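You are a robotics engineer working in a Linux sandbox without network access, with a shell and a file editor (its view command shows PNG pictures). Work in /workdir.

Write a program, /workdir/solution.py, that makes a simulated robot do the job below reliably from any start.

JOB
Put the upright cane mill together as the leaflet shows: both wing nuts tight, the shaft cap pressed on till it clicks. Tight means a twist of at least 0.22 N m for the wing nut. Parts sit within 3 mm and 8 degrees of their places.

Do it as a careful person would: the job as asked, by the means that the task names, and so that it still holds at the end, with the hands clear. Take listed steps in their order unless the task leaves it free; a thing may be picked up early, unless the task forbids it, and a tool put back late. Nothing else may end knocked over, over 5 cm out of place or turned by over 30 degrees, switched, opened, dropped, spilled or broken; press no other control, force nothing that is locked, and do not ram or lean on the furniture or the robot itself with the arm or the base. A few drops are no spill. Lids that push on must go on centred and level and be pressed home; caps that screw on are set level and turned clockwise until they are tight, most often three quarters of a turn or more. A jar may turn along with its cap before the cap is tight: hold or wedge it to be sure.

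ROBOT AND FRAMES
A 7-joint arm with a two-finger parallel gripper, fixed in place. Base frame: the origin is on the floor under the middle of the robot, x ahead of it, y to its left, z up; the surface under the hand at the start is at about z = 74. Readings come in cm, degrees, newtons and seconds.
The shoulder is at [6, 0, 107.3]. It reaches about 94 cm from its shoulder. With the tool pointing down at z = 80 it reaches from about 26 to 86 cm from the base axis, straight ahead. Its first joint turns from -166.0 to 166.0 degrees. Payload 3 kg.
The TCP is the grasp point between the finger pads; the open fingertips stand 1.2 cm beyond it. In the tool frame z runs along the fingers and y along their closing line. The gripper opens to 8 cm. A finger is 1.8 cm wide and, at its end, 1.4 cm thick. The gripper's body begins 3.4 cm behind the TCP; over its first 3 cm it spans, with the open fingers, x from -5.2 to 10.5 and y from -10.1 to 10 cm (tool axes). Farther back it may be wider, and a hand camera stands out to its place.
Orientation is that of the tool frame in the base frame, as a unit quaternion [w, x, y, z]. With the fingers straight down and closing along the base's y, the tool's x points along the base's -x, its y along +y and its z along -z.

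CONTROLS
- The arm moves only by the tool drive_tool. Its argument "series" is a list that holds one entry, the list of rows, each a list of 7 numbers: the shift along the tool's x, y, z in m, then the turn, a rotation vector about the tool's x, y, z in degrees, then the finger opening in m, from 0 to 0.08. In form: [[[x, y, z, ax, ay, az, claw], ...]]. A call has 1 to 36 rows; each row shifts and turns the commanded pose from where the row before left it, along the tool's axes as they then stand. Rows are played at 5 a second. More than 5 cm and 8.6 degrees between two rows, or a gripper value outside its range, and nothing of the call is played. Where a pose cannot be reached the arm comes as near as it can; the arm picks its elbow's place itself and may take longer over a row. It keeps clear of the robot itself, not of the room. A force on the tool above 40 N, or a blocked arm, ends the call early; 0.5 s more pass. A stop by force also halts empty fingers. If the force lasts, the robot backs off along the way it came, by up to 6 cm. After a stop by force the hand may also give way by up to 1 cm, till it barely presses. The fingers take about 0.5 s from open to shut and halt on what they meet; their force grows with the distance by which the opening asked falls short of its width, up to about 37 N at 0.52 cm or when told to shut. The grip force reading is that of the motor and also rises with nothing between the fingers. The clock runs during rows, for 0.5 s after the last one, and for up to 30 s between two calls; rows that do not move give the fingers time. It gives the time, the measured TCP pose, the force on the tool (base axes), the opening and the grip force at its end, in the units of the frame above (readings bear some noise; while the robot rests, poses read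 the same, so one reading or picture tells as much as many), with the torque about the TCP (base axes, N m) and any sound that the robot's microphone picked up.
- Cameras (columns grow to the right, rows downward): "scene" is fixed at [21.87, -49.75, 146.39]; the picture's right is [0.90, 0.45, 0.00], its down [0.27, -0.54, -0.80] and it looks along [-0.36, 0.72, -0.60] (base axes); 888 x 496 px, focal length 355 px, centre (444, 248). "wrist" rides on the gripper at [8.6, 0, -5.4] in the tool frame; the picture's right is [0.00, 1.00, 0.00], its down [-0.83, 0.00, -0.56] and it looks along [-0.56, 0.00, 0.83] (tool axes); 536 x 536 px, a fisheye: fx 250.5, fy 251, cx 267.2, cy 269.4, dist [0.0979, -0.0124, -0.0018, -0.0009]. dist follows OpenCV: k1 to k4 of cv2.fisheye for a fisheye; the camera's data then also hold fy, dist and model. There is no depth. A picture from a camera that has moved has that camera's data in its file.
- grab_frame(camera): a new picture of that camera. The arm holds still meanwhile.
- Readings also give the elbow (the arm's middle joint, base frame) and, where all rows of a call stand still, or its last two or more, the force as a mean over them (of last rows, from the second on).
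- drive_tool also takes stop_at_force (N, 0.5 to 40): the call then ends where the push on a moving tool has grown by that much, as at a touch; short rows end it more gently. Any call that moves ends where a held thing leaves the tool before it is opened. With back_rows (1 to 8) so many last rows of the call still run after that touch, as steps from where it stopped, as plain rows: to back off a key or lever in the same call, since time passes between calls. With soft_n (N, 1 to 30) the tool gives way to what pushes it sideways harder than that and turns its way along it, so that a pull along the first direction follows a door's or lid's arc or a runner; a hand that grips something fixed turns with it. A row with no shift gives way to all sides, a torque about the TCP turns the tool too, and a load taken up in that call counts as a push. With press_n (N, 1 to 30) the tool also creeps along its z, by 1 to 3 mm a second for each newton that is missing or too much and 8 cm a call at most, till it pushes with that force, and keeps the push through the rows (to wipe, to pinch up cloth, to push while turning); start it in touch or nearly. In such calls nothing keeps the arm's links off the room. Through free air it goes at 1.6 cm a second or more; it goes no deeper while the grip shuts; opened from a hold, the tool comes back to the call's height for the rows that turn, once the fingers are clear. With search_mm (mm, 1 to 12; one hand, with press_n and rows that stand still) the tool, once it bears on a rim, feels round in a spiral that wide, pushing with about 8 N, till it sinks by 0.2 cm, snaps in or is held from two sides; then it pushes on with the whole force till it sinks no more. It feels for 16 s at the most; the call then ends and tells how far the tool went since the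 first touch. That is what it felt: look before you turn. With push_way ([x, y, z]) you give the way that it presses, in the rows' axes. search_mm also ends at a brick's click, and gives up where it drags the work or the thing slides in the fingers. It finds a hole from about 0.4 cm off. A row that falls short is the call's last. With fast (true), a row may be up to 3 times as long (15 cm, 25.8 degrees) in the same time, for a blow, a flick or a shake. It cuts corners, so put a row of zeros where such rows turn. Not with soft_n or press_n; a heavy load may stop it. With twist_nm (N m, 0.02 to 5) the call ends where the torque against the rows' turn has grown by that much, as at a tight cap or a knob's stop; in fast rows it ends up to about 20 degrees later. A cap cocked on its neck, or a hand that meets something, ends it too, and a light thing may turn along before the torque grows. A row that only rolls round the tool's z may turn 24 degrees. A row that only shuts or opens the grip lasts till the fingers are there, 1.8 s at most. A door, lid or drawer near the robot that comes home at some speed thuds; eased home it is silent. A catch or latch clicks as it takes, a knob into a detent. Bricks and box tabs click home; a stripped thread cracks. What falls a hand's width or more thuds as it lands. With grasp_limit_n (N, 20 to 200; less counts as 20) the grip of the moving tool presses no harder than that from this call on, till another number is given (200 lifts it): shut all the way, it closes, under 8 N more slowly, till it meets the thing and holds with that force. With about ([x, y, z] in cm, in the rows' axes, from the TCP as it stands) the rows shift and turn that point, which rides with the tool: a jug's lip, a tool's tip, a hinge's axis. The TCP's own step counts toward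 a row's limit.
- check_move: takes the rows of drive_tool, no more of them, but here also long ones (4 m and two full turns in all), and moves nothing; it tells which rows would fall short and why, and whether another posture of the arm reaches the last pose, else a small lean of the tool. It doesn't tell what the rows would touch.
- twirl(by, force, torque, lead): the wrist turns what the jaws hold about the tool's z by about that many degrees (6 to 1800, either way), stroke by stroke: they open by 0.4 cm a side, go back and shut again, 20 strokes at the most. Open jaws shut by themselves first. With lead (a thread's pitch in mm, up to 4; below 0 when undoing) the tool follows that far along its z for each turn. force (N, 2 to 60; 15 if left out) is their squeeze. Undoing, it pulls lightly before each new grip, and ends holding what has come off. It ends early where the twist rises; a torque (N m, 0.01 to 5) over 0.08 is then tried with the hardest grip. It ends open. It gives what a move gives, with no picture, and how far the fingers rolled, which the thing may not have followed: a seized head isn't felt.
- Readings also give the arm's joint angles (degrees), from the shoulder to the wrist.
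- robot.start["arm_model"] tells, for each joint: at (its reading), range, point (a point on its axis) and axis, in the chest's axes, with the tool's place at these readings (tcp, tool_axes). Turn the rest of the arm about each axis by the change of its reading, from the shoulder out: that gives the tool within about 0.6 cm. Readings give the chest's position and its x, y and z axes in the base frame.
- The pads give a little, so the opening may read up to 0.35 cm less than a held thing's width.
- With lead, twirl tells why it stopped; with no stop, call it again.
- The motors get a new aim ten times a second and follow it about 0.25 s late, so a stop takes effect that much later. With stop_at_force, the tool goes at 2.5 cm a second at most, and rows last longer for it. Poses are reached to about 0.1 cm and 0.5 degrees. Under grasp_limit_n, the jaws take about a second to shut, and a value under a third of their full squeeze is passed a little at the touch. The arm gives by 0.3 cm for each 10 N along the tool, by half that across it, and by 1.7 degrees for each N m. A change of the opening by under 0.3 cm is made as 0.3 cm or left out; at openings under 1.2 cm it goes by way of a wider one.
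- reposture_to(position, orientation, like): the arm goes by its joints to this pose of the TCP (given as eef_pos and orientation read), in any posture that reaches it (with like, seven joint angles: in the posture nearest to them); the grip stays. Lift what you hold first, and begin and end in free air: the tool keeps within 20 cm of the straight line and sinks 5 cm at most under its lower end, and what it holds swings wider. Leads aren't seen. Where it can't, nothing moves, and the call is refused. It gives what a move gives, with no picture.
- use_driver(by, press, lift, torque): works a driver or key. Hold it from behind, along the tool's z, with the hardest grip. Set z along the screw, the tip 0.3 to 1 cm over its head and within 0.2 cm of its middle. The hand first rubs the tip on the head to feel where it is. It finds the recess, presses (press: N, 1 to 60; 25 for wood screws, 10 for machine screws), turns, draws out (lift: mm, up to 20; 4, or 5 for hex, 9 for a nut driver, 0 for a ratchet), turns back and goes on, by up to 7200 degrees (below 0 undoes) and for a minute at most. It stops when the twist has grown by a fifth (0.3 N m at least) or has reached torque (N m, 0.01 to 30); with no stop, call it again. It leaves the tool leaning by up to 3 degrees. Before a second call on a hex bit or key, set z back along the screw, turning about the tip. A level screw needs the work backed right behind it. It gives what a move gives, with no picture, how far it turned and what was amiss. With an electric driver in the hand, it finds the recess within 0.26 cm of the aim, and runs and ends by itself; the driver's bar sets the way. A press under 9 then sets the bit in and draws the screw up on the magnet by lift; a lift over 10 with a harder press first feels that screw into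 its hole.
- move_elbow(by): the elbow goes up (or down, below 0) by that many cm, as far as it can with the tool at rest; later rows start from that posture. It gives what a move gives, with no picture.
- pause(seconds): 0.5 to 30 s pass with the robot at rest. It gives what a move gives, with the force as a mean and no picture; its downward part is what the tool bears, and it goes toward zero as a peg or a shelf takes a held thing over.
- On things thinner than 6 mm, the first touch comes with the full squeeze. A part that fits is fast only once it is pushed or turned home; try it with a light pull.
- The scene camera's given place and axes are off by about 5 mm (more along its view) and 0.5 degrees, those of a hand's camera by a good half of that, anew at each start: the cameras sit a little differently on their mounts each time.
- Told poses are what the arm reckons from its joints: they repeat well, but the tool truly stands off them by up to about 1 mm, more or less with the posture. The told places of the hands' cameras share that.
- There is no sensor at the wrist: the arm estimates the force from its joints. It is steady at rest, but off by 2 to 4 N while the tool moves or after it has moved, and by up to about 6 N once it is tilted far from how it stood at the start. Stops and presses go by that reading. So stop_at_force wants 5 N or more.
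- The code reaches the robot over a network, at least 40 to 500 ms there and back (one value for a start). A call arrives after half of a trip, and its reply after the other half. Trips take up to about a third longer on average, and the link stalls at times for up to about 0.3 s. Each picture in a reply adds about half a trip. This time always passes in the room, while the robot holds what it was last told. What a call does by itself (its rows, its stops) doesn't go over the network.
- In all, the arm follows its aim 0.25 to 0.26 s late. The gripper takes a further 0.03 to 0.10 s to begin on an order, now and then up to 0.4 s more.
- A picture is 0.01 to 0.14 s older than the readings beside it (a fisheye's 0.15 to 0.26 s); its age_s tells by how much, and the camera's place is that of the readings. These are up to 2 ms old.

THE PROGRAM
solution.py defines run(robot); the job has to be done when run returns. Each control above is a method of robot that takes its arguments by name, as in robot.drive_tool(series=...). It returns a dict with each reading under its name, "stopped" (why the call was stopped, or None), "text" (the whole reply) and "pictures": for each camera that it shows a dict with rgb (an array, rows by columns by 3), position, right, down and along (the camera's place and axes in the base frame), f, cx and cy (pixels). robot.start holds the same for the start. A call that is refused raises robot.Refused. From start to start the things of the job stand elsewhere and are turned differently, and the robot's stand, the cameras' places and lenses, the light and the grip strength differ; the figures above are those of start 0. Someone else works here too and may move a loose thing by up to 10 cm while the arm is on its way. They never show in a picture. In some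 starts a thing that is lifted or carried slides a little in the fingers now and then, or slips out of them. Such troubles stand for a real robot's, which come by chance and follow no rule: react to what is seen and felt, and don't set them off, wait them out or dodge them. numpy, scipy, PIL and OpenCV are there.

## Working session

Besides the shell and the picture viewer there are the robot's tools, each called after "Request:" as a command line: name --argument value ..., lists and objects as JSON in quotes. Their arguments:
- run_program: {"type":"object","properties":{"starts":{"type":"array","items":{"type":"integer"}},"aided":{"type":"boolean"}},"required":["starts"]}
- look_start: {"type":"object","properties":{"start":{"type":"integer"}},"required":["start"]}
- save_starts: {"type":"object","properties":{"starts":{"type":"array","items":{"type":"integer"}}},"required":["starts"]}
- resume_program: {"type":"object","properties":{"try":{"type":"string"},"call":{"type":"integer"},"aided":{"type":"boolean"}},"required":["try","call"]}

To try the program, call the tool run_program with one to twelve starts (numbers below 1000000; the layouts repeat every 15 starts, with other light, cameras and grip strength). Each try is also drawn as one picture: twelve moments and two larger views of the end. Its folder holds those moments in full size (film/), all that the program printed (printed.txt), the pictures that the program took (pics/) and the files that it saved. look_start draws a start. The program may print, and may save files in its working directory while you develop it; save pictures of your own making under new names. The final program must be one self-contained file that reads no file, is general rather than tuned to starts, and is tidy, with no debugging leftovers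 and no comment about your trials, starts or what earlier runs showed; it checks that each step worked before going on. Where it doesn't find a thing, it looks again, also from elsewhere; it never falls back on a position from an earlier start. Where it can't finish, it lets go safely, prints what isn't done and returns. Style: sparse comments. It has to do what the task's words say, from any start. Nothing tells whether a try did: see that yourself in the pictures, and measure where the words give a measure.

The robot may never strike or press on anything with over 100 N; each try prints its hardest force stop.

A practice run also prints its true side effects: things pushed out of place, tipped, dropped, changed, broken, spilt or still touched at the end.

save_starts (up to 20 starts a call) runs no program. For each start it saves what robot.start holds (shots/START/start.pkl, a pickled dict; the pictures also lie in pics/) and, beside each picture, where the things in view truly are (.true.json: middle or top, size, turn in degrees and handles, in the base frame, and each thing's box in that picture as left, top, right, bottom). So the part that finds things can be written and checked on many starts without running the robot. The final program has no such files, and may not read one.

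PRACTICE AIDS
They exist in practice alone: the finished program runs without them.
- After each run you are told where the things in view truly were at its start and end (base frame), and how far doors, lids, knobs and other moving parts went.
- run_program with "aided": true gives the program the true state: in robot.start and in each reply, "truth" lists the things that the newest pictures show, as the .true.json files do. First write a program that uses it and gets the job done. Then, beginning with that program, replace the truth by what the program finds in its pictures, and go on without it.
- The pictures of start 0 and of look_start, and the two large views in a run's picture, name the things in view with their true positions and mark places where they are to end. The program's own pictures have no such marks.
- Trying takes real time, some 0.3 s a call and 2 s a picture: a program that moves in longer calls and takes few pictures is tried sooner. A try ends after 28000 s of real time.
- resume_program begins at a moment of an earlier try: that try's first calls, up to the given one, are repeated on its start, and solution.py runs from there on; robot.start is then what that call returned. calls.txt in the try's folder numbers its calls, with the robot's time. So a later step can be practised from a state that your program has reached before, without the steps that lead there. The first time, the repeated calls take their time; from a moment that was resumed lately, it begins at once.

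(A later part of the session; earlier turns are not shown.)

View /workdir/runs/002_start1/pics/000_scene.png

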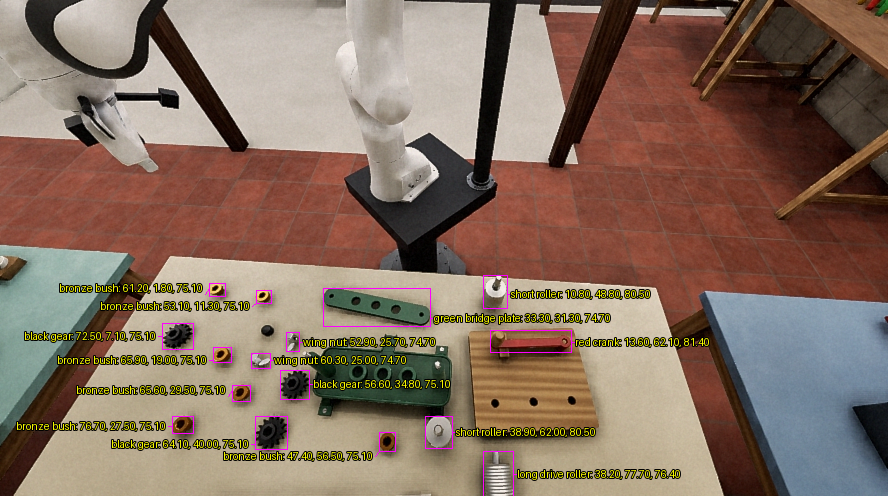

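View /workdir/runs/002_start1/pics/000_wrist.png

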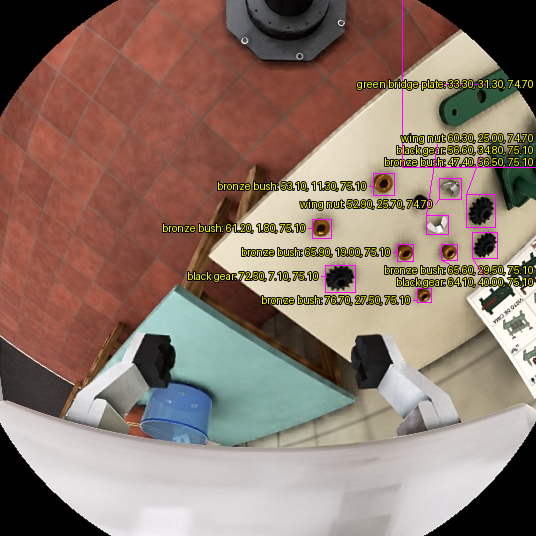

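```bash
cd /workdir; cat > tab.py <<'E'
import json,pickle,numpy as np
for s in range(15):
    d=pickle.load(open(f'shots/{s}/start.pkl','rb'))
    print('=== start',s,d['eef_pos'],d['orientation'],'scene',d['pictures']['scene']['position'],d['pictures']['scene']['f'],'shoulder',d['arm_model']['point'][0],d['chest position'])
    seen={}
    for c in ('scene','wrist'):
        for t in json.load(open(f'shots/{s}/pics/000_{c}.true.json'))['things']:
            seen[(t['name'],tuple(t['centre']))]=t
    for k in sorted(seen):
        t=seen[k]
        print('  ',t['name'],t['centre'],t['size'],t['yaw'],t['tilt'],t['foot_top_z'],'r=%.0f'%np.hypot(t['centre'][0]-6,t['centre'][1]), {a:b for a,b in t.items() if a not in('name','centre','size','yaw','tilt','foot_top_z','box')} or '')
E
python3 tab.py
```

```text
=== start 0 [39.66, 24.32, 111.22] [-0.001, 0.0, 1.0, -0.001] scene [ 21.87 -49.75 146.39] 354.8 shoulder [6.0, 0.0, 0.0] [-0.01, 0.01, 107.29]
   black gear [53.7, 26.0, 75.1] [5.7, 5.6, 2.2] -114.0 0 [74.0, 76.2] r=54 
   black gear [69.0, 23.0, 75.1] [5.7, 5.6, 2.2] 20.0 0 [74.0, 76.2] r=67 
   black gear [79.6, 32.8, 75.1] [5.7, 5.6, 2.2] 66.0 0 [74.0, 76.2] r=81 
   bronze bush [39.3, 23.9, 75.1] [3.0, 3.0, 2.2] 60.0 0 [74.0, 76.2] r=41 
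   bronze bush [47.4, 36.8, 75.1] [3.0, 3.0, 2.2] 148.0 0 [74.0, 76.2] r=55 
   bronze bush [50.0, 19.4, 75.1] [3.0, 3.0, 2.2] 155.0 0 [74.0, 76.2] r=48 
   bronze bush [54.4, 37.8, 75.1] [3.0, 3.0, 2.2] -163.0 0 [74.0, 76.2] r=61 
   bronze bush [61.7, 48.5, 75.1] [3.0, 3.0, 2.2] -165.0 0 [74.0, 76.2] r=74 
   bronze bush [63.4, 36.5, 75.1] [3.0, 3.0, 2.2] -157.0 0 [74.0, 76.2] r=68 
   green bridge plate [35.0, 37.8, 74.7] [27.0, 4.6, 1.4] -46.0 0 [74.0, 75.4] r=48 
   long drive roller [6.5, 85.0, 82.6] [4.9, 4.9, 17.2] -46.0 0 [74.0, 91.2] r=85 
   red crank [10.2, 66.2, 81.4] [17.2, 2.7, 9.6] -45.0 0 [76.6, 86.2] r=66 
   short roller [8.0, 56.7, 80.5] [4.9, 4.9, 13.1] -68.0 0 [74.0, 87.1] r=57 
   short roller [31.1, 82.5, 80.5] [4.9, 4.9, 13.1] -112.0 0 [74.0, 87.1] r=86 
   wing nut [46.5, 64.8, 74.7] [4.4, 1.9, 2.4] -139.0 117 [73.3, 76.1] r=76 
   wing nut [58.9, 18.0, 74.7] [4.4, 1.9, 2.4] -138.0 117 [73.3, 76.1] r=56 
=== start 1 [52.27, -7.38, 108.13] [0.0, 0.001, 1.0, 0.0] scene [ 39.87  64.85 146.3 ] 313.4 shoulder [6.0, 0.0, 0.0] [-0.0, -0.02, 107.3]
   black gear [56.6, 34.8, 75.1] [5.7, 5.6, 2.2] 62.0 0 [74.0, 76.2] r=61 
   black gear [64.1, 40.0, 75.1] [5.7, 5.6, 2.2] -38.0 0 [74.0, 76.2] r=71 
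   black gear [72.5, 7.1, 75.1] [5.7, 5.6, 2.2] 77.0 0 [74.0, 76.2] r=67 
   bronze bush [47.4, 56.5, 75.1] [3.0, 3.0, 2.2] -4.0 0 [74.0, 76.2] r=70 
   bronze bush [53.1, 11.3, 75.1] [3.0, 3.0, 2.2] -94.0 0 [74.0, 76.2] r=48 
   bronze bush [61.2, 1.8, 75.1] [3.0, 3.0, 2.2] -109.0 0 [74.0, 76.2] r=55 
   bronze bush [65.6, 29.5, 75.1] [3.0, 3.0, 2.2] 146.0 0 [74.0, 76.2] r=67 
   bronze bush [65.9, 19.0, 75.1] [3.0, 3.0, 2.2] -31.0 0 [74.0, 76.2] r=63 
   bronze bush [76.7, 27.5, 75.1] [3.0, 3.0, 2.2] 42.0 0 [74.0, 76.2] r=76 
   green bridge plate [33.3, 31.3, 74.7] [27.0, 4.6, 1.4] 127.0 0 [74.0, 75.4] r=42 
   long drive roller [38.2, 77.7, 76.4] [4.9, 4.9, 17.2] -39.0 90 [73.0, 79.9] r=84 
   red crank [13.6, 62.1, 81.4] [17.2, 2.7, 9.6] -39.0 0 [76.6, 86.2] r=63 
   short roller [10.8, 48.8, 80.5] [4.9, 4.9, 13.1] -90.0 0 [74.0, 87.1] r=49 
   short roller [38.9, 62.0, 80.5] [4.9, 4.9, 13.1] 64.0 0 [74.0, 87.1] r=70 
   wing nut [52.9, 25.7, 74.7] [4.4, 1.9, 2.4] 69.0 117 [73.3, 76.1] r=53 
   wing nut [60.3, 25.0, 74.7] [4.4, 1.9, 2.4] -62.0 117 [73.3, 76.1] r=60 
=== start 2 [25.86, -34.01, 111.81] [-0.001, -0.002, 1.0, 0.0] scene [ 40.06 -49.95 146.26] 340.4 shoulder [6.0, 0.0, 0.0] [0.02, 0.03, 107.3]
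   black gear [35.8, -61.9, 75.1] [5.7, 5.6, 2.2] 144.0 0 [74.0, 76.2] r=69 
   black gear [40.5, -42.3, 75.1] [5.7, 5.6, 2.2] 115.0 0 [74.0, 76.2] r=55 
   black gear [69.1, -40.6, 75.1] [5.7, 5.6, 2.2] -59.0 0 [74.0, 76.2] r=75 
   bronze bush [15.1, -55.7, 75.1] [3.0, 3.0, 2.2] -94.0 0 [74.0, 76.2] r=56 
   bronze bush [23.3, -52.4, 75.1] [3.0, 3.0, 2.2] 0.0 0 [74.0, 76.2] r=55 
   bronze bush [34.7, -49.0, 75.1] [3.0, 3.0, 2.2] 22.0 0 [74.0, 76.2] r=57 
   bronze bush [38.9, -74.3, 75.1] [3.0, 3.0, 2.2] 35.0 0 [74.0, 76.2] r=81 
   bronze bush [52.2, -52.2, 75.1] [3.0, 3.0, 2.2] -150.0 0 [74.0, 76.2] r=70 
   bronze bush [55.0, -24.3, 75.1] [3.0, 3.0, 2.2] 143.0 0 [74.0, 76.2] r=55 
   green bridge plate [40.3, -27.2, 74.7] [27.0, 4.6, 1.4] -130.0 0 [74.0, 75.4] r=44 
   long drive roller [80.0, -32.8, 76.4] [4.9, 4.9, 17.2] 16.0 90 [73.6, 79.2] r=81 
   red crank [74.7, -2.6, 81.4] [17.2, 2.7, 9.6] -136.0 0 [76.6, 86.2] r=69 
   short roller [63.8, -0.5, 80.5] [4.9, 4.9, 13.1] -127.0 0 [74.0, 87.1] r=58 
   short roller [86.2, -26.9, 80.5] [4.9, 4.9, 13.1] 59.0 0 [74.0, 87.1] r=85 
   wing nut [50.5, -70.1, 74.7] [4.4, 1.9, 2.4] -138.0 117 [73.3, 76.1] r=83 
   wing nut [53.6, -59.1, 74.7] [4.4, 1.9, 2.4] -137.0 117 [73.3, 76.1] r=76 
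=== start 3 [19.32, 50.08, 115.43] [0.0, 0.0, 1.0, 0.0] scene [ 39.96  64.84 146.28] 409.7 shoulder [6.0, 0.0, 0.0] [0.01, 0.01, 107.32]
   black gear [66.0, 33.2, 75.1] [5.7, 5.6, 2.2] -2.0 0 [74.0, 76.2] r=69 
   black gear [71.1, -1.3, 75.1] [5.7, 5.6, 2.2] 125.0 0 [74.0, 76.2] r=65 
   black gear [75.0, 12.2, 75.1] [5.7, 5.6, 2.2] 133.0 0 [74.0, 76.2] r=70 
   bronze bush [43.8, 18.6, 75.1] [3.0, 3.0, 2.2] 163.0 0 [74.0, 76.2] r=42 
   bronze bush [48.6, 44.2, 75.1] [3.0, 3.0, 2.2] -47.0 0 [74.0, 76.2] r=61 
   bronze bush [50.0, 0.8, 75.1] [3.0, 3.0, 2.2] 18.0 0 [74.0, 76.2] r=44 
   bronze bush [50.8, 9.7, 75.1] [3.0, 3.0, 2.2] -57.0 0 [74.0, 76.2] r=46 
   bronze bush [59.1, 12.1, 75.1] [3.0, 3.0, 2.2] 156.0 0 [74.0, 76.2] r=54 
   bronze bush [67.1, 17.5, 75.1] [3.0, 3.0, 2.2] 12.0 0 [74.0, 76.2] r=64 
   green bridge plate [26.2, 27.4, 74.7] [27.0, 4.6, 1.4] -48.0 0 [74.0, 75.4] r=34 
   long drive roller [27.5, 47.7, 82.7] [4.9, 4.9, 17.2] -168.0 14 [73.5, 91.9] r=52 
   red crank [10.2, 52.0, 81.4] [17.2, 2.7, 9.6] -45.0 0 [76.6, 86.2] r=52 
   short roller [33.3, 59.0, 80.5] [4.9, 4.9, 13.1] 162.0 0 [74.0, 87.1] r=65 
   short roller [47.9, 54.2, 80.5] [4.9, 4.9, 13.1] 1.0 0 [74.0, 87.1] r=69 
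   wing nut [62.0, 1.0, 74.7] [4.4, 1.9, 2.4] 69.0 117 [73.3, 76.1] r=56 
   wing nut [76.6, 29.7, 74.7] [4.4, 1.9, 2.4] 117.0 117 [73.3, 76.1] r=77 
=== start 4 [34.89, 33.77, 111.91] [0.001, -0.002, 1.0, 0.0] scene [ 39.98 -49.75 146.35] 313.6 shoulder [6.0, 0.0, 0.0] [-0.0, -0.01, 107.32]
   black gear [42.9, 15.1, 75.1] [5.7, 5.6, 2.2] 128.0 0 [74.0, 76.2] r=40 
   black gear [64.5, 20.5, 75.1] [5.7, 5.6, 2.2] -7.0 0 [74.0, 76.2] r=62 
   black gear [79.0, 16.3, 75.1] [5.7, 5.6, 2.2] -113.0 0 [74.0, 76.2] r=75 
   bronze bush [41.4, 26.4, 75.1] [3.0, 3.0, 2.2] -58.0 0 [74.0, 76.2] r=44 
   bronze bush [54.2, 18.1, 75.1] [3.0, 3.0, 2.2] 114.0 0 [74.0, 76.2] r=51 
   bronze bush [56.6, 28.2, 75.1] [3.0, 3.0, 2.2] 100.0 0 [74.0, 76.2] r=58 
   bronze bush [61.0, 9.7, 75.1] [3.0, 3.0, 2.2] 24.0 0 [74.0, 76.2] r=56 
   bronze bush [65.2, 3.0, 75.1] [3.0, 3.0, 2.2] -153.0 0 [74.0, 76.2] r=59 
   bronze bush [69.5, 10.0, 75.1] [3.0, 3.0, 2.2] -84.0 0 [74.0, 76.2] r=64 
   green bridge plate [26.0, 31.9, 74.7] [27.0, 4.6, 1.4] -40.0 0 [74.0, 75.4] r=38 
   long drive roller [58.9, 48.4, 82.6] [4.9, 4.9, 17.2] 111.0 0 [74.0, 91.2] r=72 
   red crank [6.1, 55.6, 81.4] [17.2, 2.7, 9.6] -40.0 0 [76.6, 86.2] r=56 
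   short roller [15.3, 83.8, 80.5] [4.9, 4.9, 13.1] -156.0 0 [74.0, 87.1] r=84 
   short roller [32.9, 80.5, 80.5] [4.9, 4.9, 13.1] 114.0 0 [74.0, 87.1] r=85 
   wing nut [33.6, 38.4, 74.7] [4.4, 1.9, 2.4] 108.0 117 [73.3, 76.1] r=47 
   wing nut [75.4, 23.2, 74.7] [4.4, 1.9, 2.4] -2.0 117 [73.3, 76.1] r=73 
=== start 5 [29.57, 47.56, 114.04] [0.0, 0.001, 1.0, 0.0] scene [ 39.92  65.   146.26] 296.1 shoulder [6.0, 0.0, 0.0] [0.0, 0.02, 107.29]
   black gear [48.6, 56.6, 75.1] [5.7, 5.6, 2.2] 170.0 0 [74.0, 76.2] r=71 
   black gear [52.7, 17.4, 75.1] [5.7, 5.6, 2.2] -153.0 0 [74.0, 76.2] r=50 
   black gear [67.3, 49.0, 75.1] [5.7, 5.6, 2.2] 42.0 0 [74.0, 76.2] r=78 
   bronze bush [43.1, 30.8, 75.1] [3.0, 3.0, 2.2] -54.0 0 [74.0, 76.2] r=48 
   bronze bush [45.1, 23.0, 75.1] [3.0, 3.0, 2.2] 177.0 0 [74.0, 76.2] r=45 
   bronze bush [49.1, 44.5, 75.1] [3.0, 3.0, 2.2] -68.0 0 [74.0, 76.2] r=62 
   bronze bush [55.1, 36.1, 75.1] [3.0, 3.0, 2.2] -40.0 0 [74.0, 76.2] r=61 
   bronze bush [59.8, 44.5, 75.1] [3.0, 3.0, 2.2] 72.0 0 [74.0, 76.2] r=70 
   bronze bush [64.8, 26.9, 75.1] [3.0, 3.0, 2.2] -158.0 0 [74.0, 76.2] r=65 
   green bridge plate [18.1, 43.4, 74.7] [27.0, 4.6, 1.4] -41.0 0 [74.0, 75.4] r=45 
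   long drive roller [-8.8, 65.6, 82.6] [4.9, 4.9, 17.2] 138.0 0 [74.0, 91.2] r=67 
   red crank [-0.4, 69.7, 81.4] [17.2, 2.7, 9.6] -45.0 0 [76.6, 86.2] r=70 
   short roller [17.3, 58.1, 80.5] [4.9, 4.9, 13.1] -133.0 0 [74.0, 87.1] r=59 
   short roller [20.6, 80.1, 80.5] [4.9, 4.9, 13.1] 103.0 0 [74.0, 87.1] r=81 
   wing nut [35.3, 22.2, 74.7] [4.4, 1.9, 2.4] 126.0 117 [73.3, 76.1] r=37 
   wing nut [35.5, 31.9, 74.7] [4.4, 1.9, 2.4] -36.0 117 [73.3, 76.1] r=43 
=== start 6 [50.43, 18.09, 116.32] [0.0, 0.0, 1.0, 0.0] scene [ 39.94  49.87 146.28] 265.9 shoulder [6.0, 0.0, 0.0] [-0.01, 0.01, 107.3]
   black gear [36.7, 36.7, 75.1] [5.7, 5.6, 2.2] 26.0 0 [74.0, 76.2] r=48 
   black gear [62.0, 6.3, 75.1] [5.7, 5.6, 2.2] 171.0 0 [74.0, 76.2] r=56 
   black gear [78.5, 26.7, 75.1] [5.7, 5.6, 2.2] 43.0 0 [74.0, 76.2] r=77 
   bronze bush [46.3, 17.2, 75.1] [3.0, 3.0, 2.2] 99.0 0 [74.0, 76.2] r=44 
   bronze bush [47.9, 29.9, 75.1] [3.0, 3.0, 2.2] 156.0 0 [74.0, 76.2] r=51 
   bronze bush [50.1, 8.2, 75.1] [3.0, 3.0, 2.2] 131.0 0 [74.0, 76.2] r=45 
   bronze bush [53.9, 38.3, 75.1] [3.0, 3.0, 2.2] -165.0 0 [74.0, 76.2] r=61 
   bronze bush [55.0, 12.5, 75.1] [3.0, 3.0, 2.2] 154.0 0 [74.0, 76.2] r=51 
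   bronze bush [57.3, 29.2, 75.1] [3.0, 3.0, 2.2] -178.0 0 [74.0, 76.2] r=59 
   green bridge plate [26.7, 33.8, 74.7] [27.0, 4.6, 1.4] -39.0 0 [74.0, 75.4] r=40 
   long drive roller [29.2, 67.8, 82.6] [4.9, 4.9, 17.2] -51.0 0 [74.0, 91.2] r=72 
   red crank [3.5, 55.7, 81.4] [17.2, 2.7, 9.6] -40.0 0 [76.6, 86.2] r=56 
   short roller [16.7, 84.0, 80.5] [4.9, 4.9, 13.1] 99.0 0 [74.0, 87.1] r=85 
   short roller [29.8, 78.1, 80.5] [4.9, 4.9, 13.1] -11.0 0 [74.0, 87.1] r=82 
   wing nut [61.9, 50.0, 74.7] [4.4, 1.9, 2.4] 71.0 117 [73.3, 76.1] r=75 
   wing nut [65.4, 36.1, 74.7] [4.4, 1.9, 2.4] -44.0 117 [73.3, 76.1] r=70 
=== start 7 [36.5, -27.17, 109.88] [0.0, 0.0, 1.0, 0.0] scene [  5.24 -64.8  146.43] 351.0 shoulder [6.0, 0.0, 0.0] [-0.01, -0.01, 107.29]
   black gear [38.0, -5.2, 75.1] [5.7, 5.6, 2.2] -60.0 0 [74.0, 76.2] r=32 
   black gear [50.1, -10.4, 75.1] [5.7, 5.6, 2.2] -119.0 0 [74.0, 76.2] r=45 
   black gear [69.8, -14.6, 75.1] [5.7, 5.6, 2.2] 104.0 0 [74.0, 76.2] r=65 
   bronze bush [37.7, -12.4, 75.1] [3.0, 3.0, 2.2] 85.0 0 [74.0, 76.2] r=34 
   bronze bush [45.7, 0.3, 75.1] [3.0, 3.0, 2.2] -78.0 0 [74.0, 76.2] r=40 
   bronze bush [50.7, 10.0, 75.1] [3.0, 3.0, 2.2] 8.0 0 [74.0, 76.2] r=46 
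   bronze bush [55.0, -35.2, 75.1] [3.0, 3.0, 2.2] -15.0 0 [74.0, 76.2] r=60 
   bronze bush [62.3, -27.5, 75.1] [3.0, 3.0, 2.2] 110.0 0 [74.0, 76.2] r=63 
   bronze bush [71.8, -30.3, 75.1] [3.0, 3.0, 2.2] -9.0 0 [74.0, 76.2] r=72 
   green bridge plate [37.5, 15.8, 74.7] [27.0, 4.6, 1.4] -84.0 0 [74.0, 75.4] r=35 
   long drive roller [66.6, 58.4, 82.6] [4.9, 4.9, 17.2] -65.0 0 [74.0, 91.2] r=84 
   red crank [42.1, 47.1, 81.4] [17.2, 2.7, 9.6] -89.0 0 [76.6, 86.2] r=59 
   short roller [47.3, 18.6, 80.5] [4.9, 4.9, 13.1] -17.0 0 [74.0, 87.1] r=45 
   short roller [67.9, 50.9, 76.4] [4.9, 4.9, 13.1] -89.0 90 [73.6, 79.2] r=80 
   wing nut [34.9, -19.0, 74.7] [4.4, 1.9, 2.4] -172.0 117 [73.3, 76.1] r=35 
   wing nut [63.4, -3.3, 74.7] [4.4, 1.9, 2.4] 164.0 117 [73.3, 76.1] r=57 
=== start 8 [46.84, 4.84, 107.08] [0.001, -0.001, 1.0, 0.0] scene [ 39.94 -49.75 130.35] 349.7 shoulder [6.0, 0.0, 0.0] [-0.01, -0.01, 107.3]
   black gear [49.0, -11.0, 75.1] [5.7, 5.6, 2.2] -146.0 0 [74.0, 76.2] r=44 
   black gear [59.1, -6.5, 75.1] [5.7, 5.6, 2.2] -126.0 0 [74.0, 76.2] r=53 
   black gear [68.3, -4.9, 75.1] [5.7, 5.6, 2.2] -19.0 0 [74.0, 76.2] r=62 
   bronze bush [40.8, 0.5, 75.1] [3.0, 3.0, 2.2] 173.0 0 [74.0, 76.2] r=35 
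   bronze bush [41.1, -23.4, 75.1] [3.0, 3.0, 2.2] -28.0 0 [74.0, 76.2] r=42 
   bronze bush [48.1, -33.1, 75.1] [3.0, 3.0, 2.2] 124.0 0 [74.0, 76.2] r=54 
   bronze bush [48.8, -19.1, 75.1] [3.0, 3.0, 2.2] -122.0 0 [74.0, 76.2] r=47 
   bronze bush [58.1, -14.8, 75.1] [3.0, 3.0, 2.2] 180.0 0 [74.0, 76.2] r=54 
   bronze bush [74.6, -26.3, 75.1] [3.0, 3.0, 2.2] 12.0 0 [74.0, 76.2] r=73 
   green bridge plate [48.6, 8.9, 74.7] [27.0, 4.6, 1.4] 91.0 0 [74.0, 75.4] r=44 
   long drive roller [39.6, 19.0, 82.6] [4.9, 4.9, 17.2] -111.0 0 [74.0, 91.2] r=39 
   red crank [45.7, 46.2, 81.4] [17.2, 2.7, 9.6] -93.0 0 [76.6, 86.2] r=61 
   short roller [72.6, 19.9, 80.5] [4.9, 4.9, 13.1] -12.0 0 [74.0, 87.1] r=70 
   short roller [76.3, 34.1, 80.5] [4.9, 4.9, 13.1] -68.0 0 [74.0, 87.1] r=78 
   wing nut [68.7, 10.0, 74.7] [4.4, 1.9, 2.4] 7.0 117 [73.3, 76.1] r=63 
   wing nut [79.2, -11.4, 74.7] [4.4, 1.9, 2.4] -87.0 117 [73.3, 76.1] r=74 
=== start 9 [53.24, -5.5, 111.52] [0.0, 0.0, 1.0, 0.0] scene [ 40.02 -64.67 130.47] 302.5 shoulder [6.0, 0.0, 0.0] [-0.01, -0.02, 107.29]
   black gear [57.8, -13.2, 75.1] [5.7, 5.6, 2.2] 59.0 0 [74.0, 76.2] r=53 
   black gear [71.6, -7.1, 75.1] [5.7, 5.6, 2.2] 10.0 0 [74.0, 76.2] r=66 
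   black gear [81.1, -9.8, 75.1] [5.7, 5.6, 2.2] -74.0 0 [74.0, 76.2] r=76 
   bronze bush [50.2, -8.2, 75.1] [3.0, 3.0, 2.2] 5.0 0 [74.0, 76.2] r=45 
   bronze bush [58.7, -21.1, 75.1] [3.0, 3.0, 2.2] 86.0 0 [74.0, 76.2] r=57 
   bronze bush [64.8, -5.7, 75.1] [3.0, 3.0, 2.2] -107.0 0 [74.0, 76.2] r=59 
   bronze bush [70.9, 0.8, 75.1] [3.0, 3.0, 2.2] -43.0 0 [74.0, 76.2] r=65 
   bronze bush [71.7, -15.4, 75.1] [3.0, 3.0, 2.2] 75.0 0 [74.0, 76.2] r=67 
   bronze bush [79.5, 22.9, 75.1] [3.0, 3.0, 2.2] -125.0 0 [74.0, 76.2] r=77 
   green bridge plate [50.9, 19.4, 74.7] [27.0, 4.6, 1.4] -87.0 0 [74.0, 75.4] r=49 
   long drive roller [50.2, 47.0, 82.6] [4.9, 4.9, 17.2] -138.0 0 [74.0, 91.2] r=65 
   red crank [62.6, 52.8, 81.4] [17.2, 2.7, 9.6] -74.0 0 [76.6, 86.2] r=77 
   short roller [60.7, 29.9, 80.5] [4.9, 4.9, 13.1] 2.0 0 [74.0, 87.1] r=62 
   short roller [85.5, 33.7, 80.5] [4.9, 4.9, 13.1] -56.0 0 [74.0, 87.1] r=86 
   wing nut [73.8, -23.5, 74.7] [4.4, 1.9, 2.4] 46.0 117 [73.3, 76.1] r=72 
   wing nut [87.5, -20.0, 74.7] [4.4, 1.9, 2.4] -100.0 117 [73.3, 76.1] r=84 
=== start 10 [25.94, 46.1, 107.4] [0.0, 0.0, 1.0, 0.0] scene [ 40.11 -64.76 146.37] 317.3 shoulder [6.0, 0.0, 0.0] [0.02, -0.0, 107.29]
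   black gear [57.9, 28.2, 75.1] [5.7, 5.6, 2.2] -59.0 0 [74.0, 76.2] r=59 
   black gear [68.2, 13.3, 75.1] [5.7, 5.6, 2.2] -114.0 0 [74.0, 76.2] r=64 
   black gear [80.0, 36.6, 75.1] [5.7, 5.6, 2.2] 142.0 0 [74.0, 76.2] r=83 
   bronze bush [47.1, 16.5, 75.1] [3.0, 3.0, 2.2] -125.0 0 [74.0, 76.2] r=44 
   bronze bush [51.8, 24.5, 75.1] [3.0, 3.0, 2.2] 110.0 0 [74.0, 76.2] r=52 
   bronze bush [51.9, 3.9, 75.1] [3.0, 3.0, 2.2] 18.0 0 [74.0, 76.2] r=46 
   bronze bush [60.3, 16.9, 75.1] [3.0, 3.0, 2.2] 98.0 0 [74.0, 76.2] r=57 
   bronze bush [60.6, 47.0, 75.1] [3.0, 3.0, 2.2] 105.0 0 [74.0, 76.2] r=72 
   bronze bush [60.7, 9.3, 75.1] [3.0, 3.0, 2.2] -138.0 0 [74.0, 76.2] r=55 
   green bridge plate [33.3, 31.0, 74.7] [27.0, 4.6, 1.4] 107.0 0 [74.0, 75.4] r=41 
   long drive roller [19.8, 42.0, 82.6] [4.9, 4.9, 17.2] -137.0 0 [74.0, 91.2] r=44 
   red crank [10.1, 56.9, 81.4] [17.2, 2.7, 9.6] -53.0 0 [76.6, 86.2] r=57 
   short roller [27.3, 77.0, 76.4] [4.9, 4.9, 13.1] 125.0 90 [73.1, 79.7] r=80 
   short roller [29.6, 72.2, 80.5] [4.9, 4.9, 13.1] -81.0 0 [74.0, 87.1] r=76 
   wing nut [75.2, 9.9, 74.7] [4.4, 1.9, 2.4] -172.0 117 [73.3, 76.1] r=70 
   wing nut [86.2, 24.6, 74.7] [4.4, 1.9, 2.4] -84.0 117 [73.3, 76.1] r=84 
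=== start 11 [10.38, 42.23, 112.65] [0.0, 0.0, 1.0, 0.0] scene [  5.15  64.98 146.28] 370.5 shoulder [6.0, 0.0, 0.0] [-0.01, -0.0, 107.31]
   black gear [52.8, 27.5, 75.1] [5.7, 5.6, 2.2] -113.0 0 [74.0, 76.2] r=54 
   black gear [59.4, 19.2, 75.1] [5.7, 5.6, 2.2] 74.0 0 [74.0, 76.2] r=57 
   black gear [84.1, 22.0, 75.1] [5.7, 5.6, 2.2] 163.0 0 [74.0, 76.2] r=81 
   bronze bush [29.4, 26.6, 75.1] [3.0, 3.0, 2.2] 1.0 0 [74.0, 76.2] r=35 
   bronze bush [40.3, 21.0, 75.1] [3.0, 3.0, 2.2] 111.0 0 [74.0, 76.2] r=40 
   bronze bush [50.4, 48.2, 75.1] [3.0, 3.0, 2.2] 116.0 0 [74.0, 76.2] r=66 
   bronze bush [53.2, 8.6, 75.1] [3.0, 3.0, 2.2] 63.0 0 [74.0, 76.2] r=48 
   bronze bush [59.4, 48.3, 75.1] [3.0, 3.0, 2.2] 179.0 0 [74.0, 76.2] r=72 
   bronze bush [69.6, 13.4, 75.1] [3.0, 3.0, 2.2] -73.0 0 [74.0, 76.2] r=65 
   green bridge plate [30.0, 37.1, 74.7] [27.0, 4.6, 1.4] 143.0 0 [74.0, 75.4] r=44 
   long drive roller [11.7, 46.4, 82.6] [4.9, 4.9, 17.2] 102.0 0 [74.0, 91.2] r=47 
   red crank [10.2, 59.1, 81.4] [17.2, 2.7, 9.6] -45.0 0 [76.6, 86.2] r=59 
   short roller [2.9, 56.0, 80.5] [4.9, 4.9, 13.1] -49.0 0 [74.0, 87.1] r=56 
   short roller [34.6, 68.3, 80.5] [4.9, 4.9, 13.1] 151.0 0 [74.0, 87.1] r=74 
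   wing nut [69.4, 27.3, 74.7] [4.4, 1.9, 2.4] -106.0 117 [73.3, 76.1] r=69 
   wing nut [85.0, 32.9, 74.7] [4.4, 1.9, 2.4] 164.0 117 [73.3, 76.1] r=86 
=== start 12 [49.54, 19.0, 109.79] [0.0, 0.0, 1.0, 0.0] scene [  5.06  50.09 130.26] 265.9 shoulder [6.0, 0.0, 0.0] [0.02, -0.01, 107.3]
   black gear [43.5, 60.3, 75.1] [5.7, 5.6, 2.2] -79.0 0 [74.0, 76.2] r=71 
   black gear [45.4, 27.8, 75.1] [5.7, 5.6, 2.2] -57.0 0 [74.0, 76.2] r=48 
   black gear [63.6, 18.6, 75.1] [5.7, 5.6, 2.2] -32.0 0 [74.0, 76.2] r=61 
   bronze bush [38.6, 21.1, 75.1] [3.0, 3.0, 2.2] -125.0 0 [74.0, 76.2] r=39 
   bronze bush [48.0, 11.1, 75.1] [3.0, 3.0, 2.2] -38.0 0 [74.0, 76.2] r=43 
   bronze bush [52.1, 18.1, 75.1] [3.0, 3.0, 2.2] -72.0 0 [74.0, 76.2] r=50 
   bronze bush [56.2, 36.7, 75.1] [3.0, 3.0, 2.2] 71.0 0 [74.0, 76.2] r=62 
   bronze bush [57.0, 48.3, 75.1] [3.0, 3.0, 2.2] 43.0 0 [74.0, 76.2] r=70 
   bronze bush [65.9, 45.3, 75.1] [3.0, 3.0, 2.2] 86.0 0 [74.0, 76.2] r=75 
   green bridge plate [24.9, 38.2, 74.7] [27.0, 4.6, 1.4] -32.0 0 [74.0, 75.4] r=43 
   long drive roller [25.0, 82.0, 82.6] [4.9, 4.9, 17.2] 43.0 0 [74.0, 91.2] r=84 
   red crank [3.5, 68.5, 81.4] [17.2, 2.7, 9.6] -48.0 0 [76.6, 86.2] r=69 
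   short roller [0.1, 57.7, 80.5] [4.9, 4.9, 13.1] 75.0 0 [74.0, 87.1] r=58 
   short roller [32.6, 67.6, 80.5] [4.9, 4.9, 13.1] -12.0 0 [74.0, 87.1] r=73 
   wing nut [52.0, 51.9, 74.7] [4.4, 1.9, 2.4] -1.0 117 [73.3, 76.1] r=69 
   wing nut [66.2, 33.3, 74.7] [4.4, 1.9, 2.4] 126.0 117 [73.3, 76.1] r=69 
=== start 13 [34.76, -27.15, 109.86] [0.0, 0.0, 1.0, 0.001] scene [ 40.07  64.76 130.34] 271.3 shoulder [6.0, 0.0, 0.0] [0.01, -0.02, 107.3]
   black gear [52.0, -1.5, 75.1] [5.7, 5.6, 2.2] 47.0 0 [74.0, 76.2] r=46 
   black gear [69.6, -11.9, 75.1] [5.7, 5.6, 2.2] -178.0 0 [74.0, 76.2] r=65 
   black gear [80.2, -19.2, 75.1] [5.7, 5.6, 2.2] 131.0 0 [74.0, 76.2] r=77 
   bronze bush [40.7, -11.4, 75.1] [3.0, 3.0, 2.2] 24.0 0 [74.0, 76.2] r=37 
   bronze bush [45.9, -14.5, 75.1] [3.0, 3.0, 2.2] 96.0 0 [74.0, 76.2] r=42 
   bronze bush [51.2, -23.6, 75.1] [3.0, 3.0, 2.2] -102.0 0 [74.0, 76.2] r=51 
   bronze bush [52.1, -16.2, 75.1] [3.0, 3.0, 2.2] -73.0 0 [74.0, 76.2] r=49 
   bronze bush [60.0, -19.1, 75.1] [3.0, 3.0, 2.2] 136.0 0 [74.0, 76.2] r=57 
   bronze bush [67.9, -18.8, 75.1] [3.0, 3.0, 2.2] -134.0 0 [74.0, 76.2] r=65 
   green bridge plate [44.3, 19.3, 74.7] [27.0, 4.6, 1.4] -115.0 0 [74.0, 75.4] r=43 
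   long drive roller [78.1, 15.2, 79.5] [4.9, 4.9, 17.2] -112.0 59 [72.7, 86.4] r=74 
   red crank [47.2, 47.2, 81.4] [17.2, 2.7, 9.6] -86.0 0 [76.6, 86.2] r=63 
   short roller [69.2, 60.3, 80.5] [4.9, 4.9, 13.1] -112.0 0 [74.0, 87.1] r=87 
   short roller [69.8, 51.2, 80.5] [4.9, 4.9, 13.1] 69.0 0 [74.0, 87.1] r=82 
   wing nut [40.8, -24.5, 74.7] [4.4, 1.9, 2.4] 82.0 117 [73.3, 76.1] r=43 
   wing nut [62.0, -3.5, 74.7] [4.4, 1.9, 2.4] -88.0 117 [73.3, 76.1] r=56 
=== start 14 [54.54, 3.27, 106.11] [0.0, 0.0, 1.0, 0.0] scene [ 39.98  49.9  146.26] 269.2 shoulder [6.0, 0.0, 0.0] [0.01, -0.01, 107.3]
   black gear [59.8, 25.5, 75.1] [5.7, 5.6, 2.2] 62.0 0 [74.0, 76.2] r=60 
   black gear [61.2, 46.7, 75.1] [5.7, 5.6, 2.2] -146.0 0 [74.0, 76.2] r=72 
   black gear [85.5, 28.6, 75.1] [5.7, 5.6, 2.2] -173.0 0 [74.0, 76.2] r=84 
   bronze bush [37.4, 22.2, 75.1] [3.0, 3.0, 2.2] -97.0 0 [74.0, 76.2] r=38 
   bronze bush [48.3, 13.2, 75.1] [3.0, 3.0, 2.2] -58.0 0 [74.0, 76.2] r=44 
   bronze bush [57.8, 6.8, 75.1] [3.0, 3.0, 2.2] 27.0 0 [74.0, 76.2] r=52 
   bronze bush [58.1, 39.8, 75.1] [3.0, 3.0, 2.2] -31.0 0 [74.0, 76.2] r=66 
   bronze bush [60.9, 13.3, 75.1] [3.0, 3.0, 2.2] 11.0 0 [74.0, 76.2] r=56 
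   bronze bush [76.8, 25.4, 75.1] [3.0, 3.0, 2.2] 170.0 0 [74.0, 76.2] r=75 
   green bridge plate [9.8, 48.4, 74.7] [27.0, 4.6, 1.4] 134.0 0 [74.0, 75.4] r=49 
   long drive roller [29.1, 56.7, 82.8] [4.9, 4.9, 17.2] 169.0 13 [73.6, 91.9] r=61 
   red crank [10.2, 59.1, 81.4] [17.2, 2.7, 9.6] -45.0 0 [76.6, 86.2] r=59 
   short roller [27.6, 81.9, 80.5] [4.9, 4.9, 13.1] 123.0 0 [74.0, 87.1] r=85 
   short roller [28.1, 41.5, 80.5] [4.9, 4.9, 13.1] -17.0 0 [74.0, 87.1] r=47 
   wing nut [49.2, 58.8, 74.7] [4.4, 1.9, 2.4] -178.0 117 [73.3, 76.1] r=73 
   wing nut [70.3, 19.9, 74.7] [4.4, 1.9, 2.4] 67.0 117 [73.3, 76.1] r=67 
```

```bash
cd /workdir; mkdir -p v; python3 -c "
from PIL import Image
for g in range(4):
    M=Image.new('RGB',(888*2,496*2))
    for i in range(4):
        s=g*4+i
        if s<15: M.paste(Image.open(f'shots/{s}/pics/000_scene.png'),((i%2)*888,(i//2)*496))
    M.save(f'v/scenes{g}.png')
"
```

```text
(no output)
```

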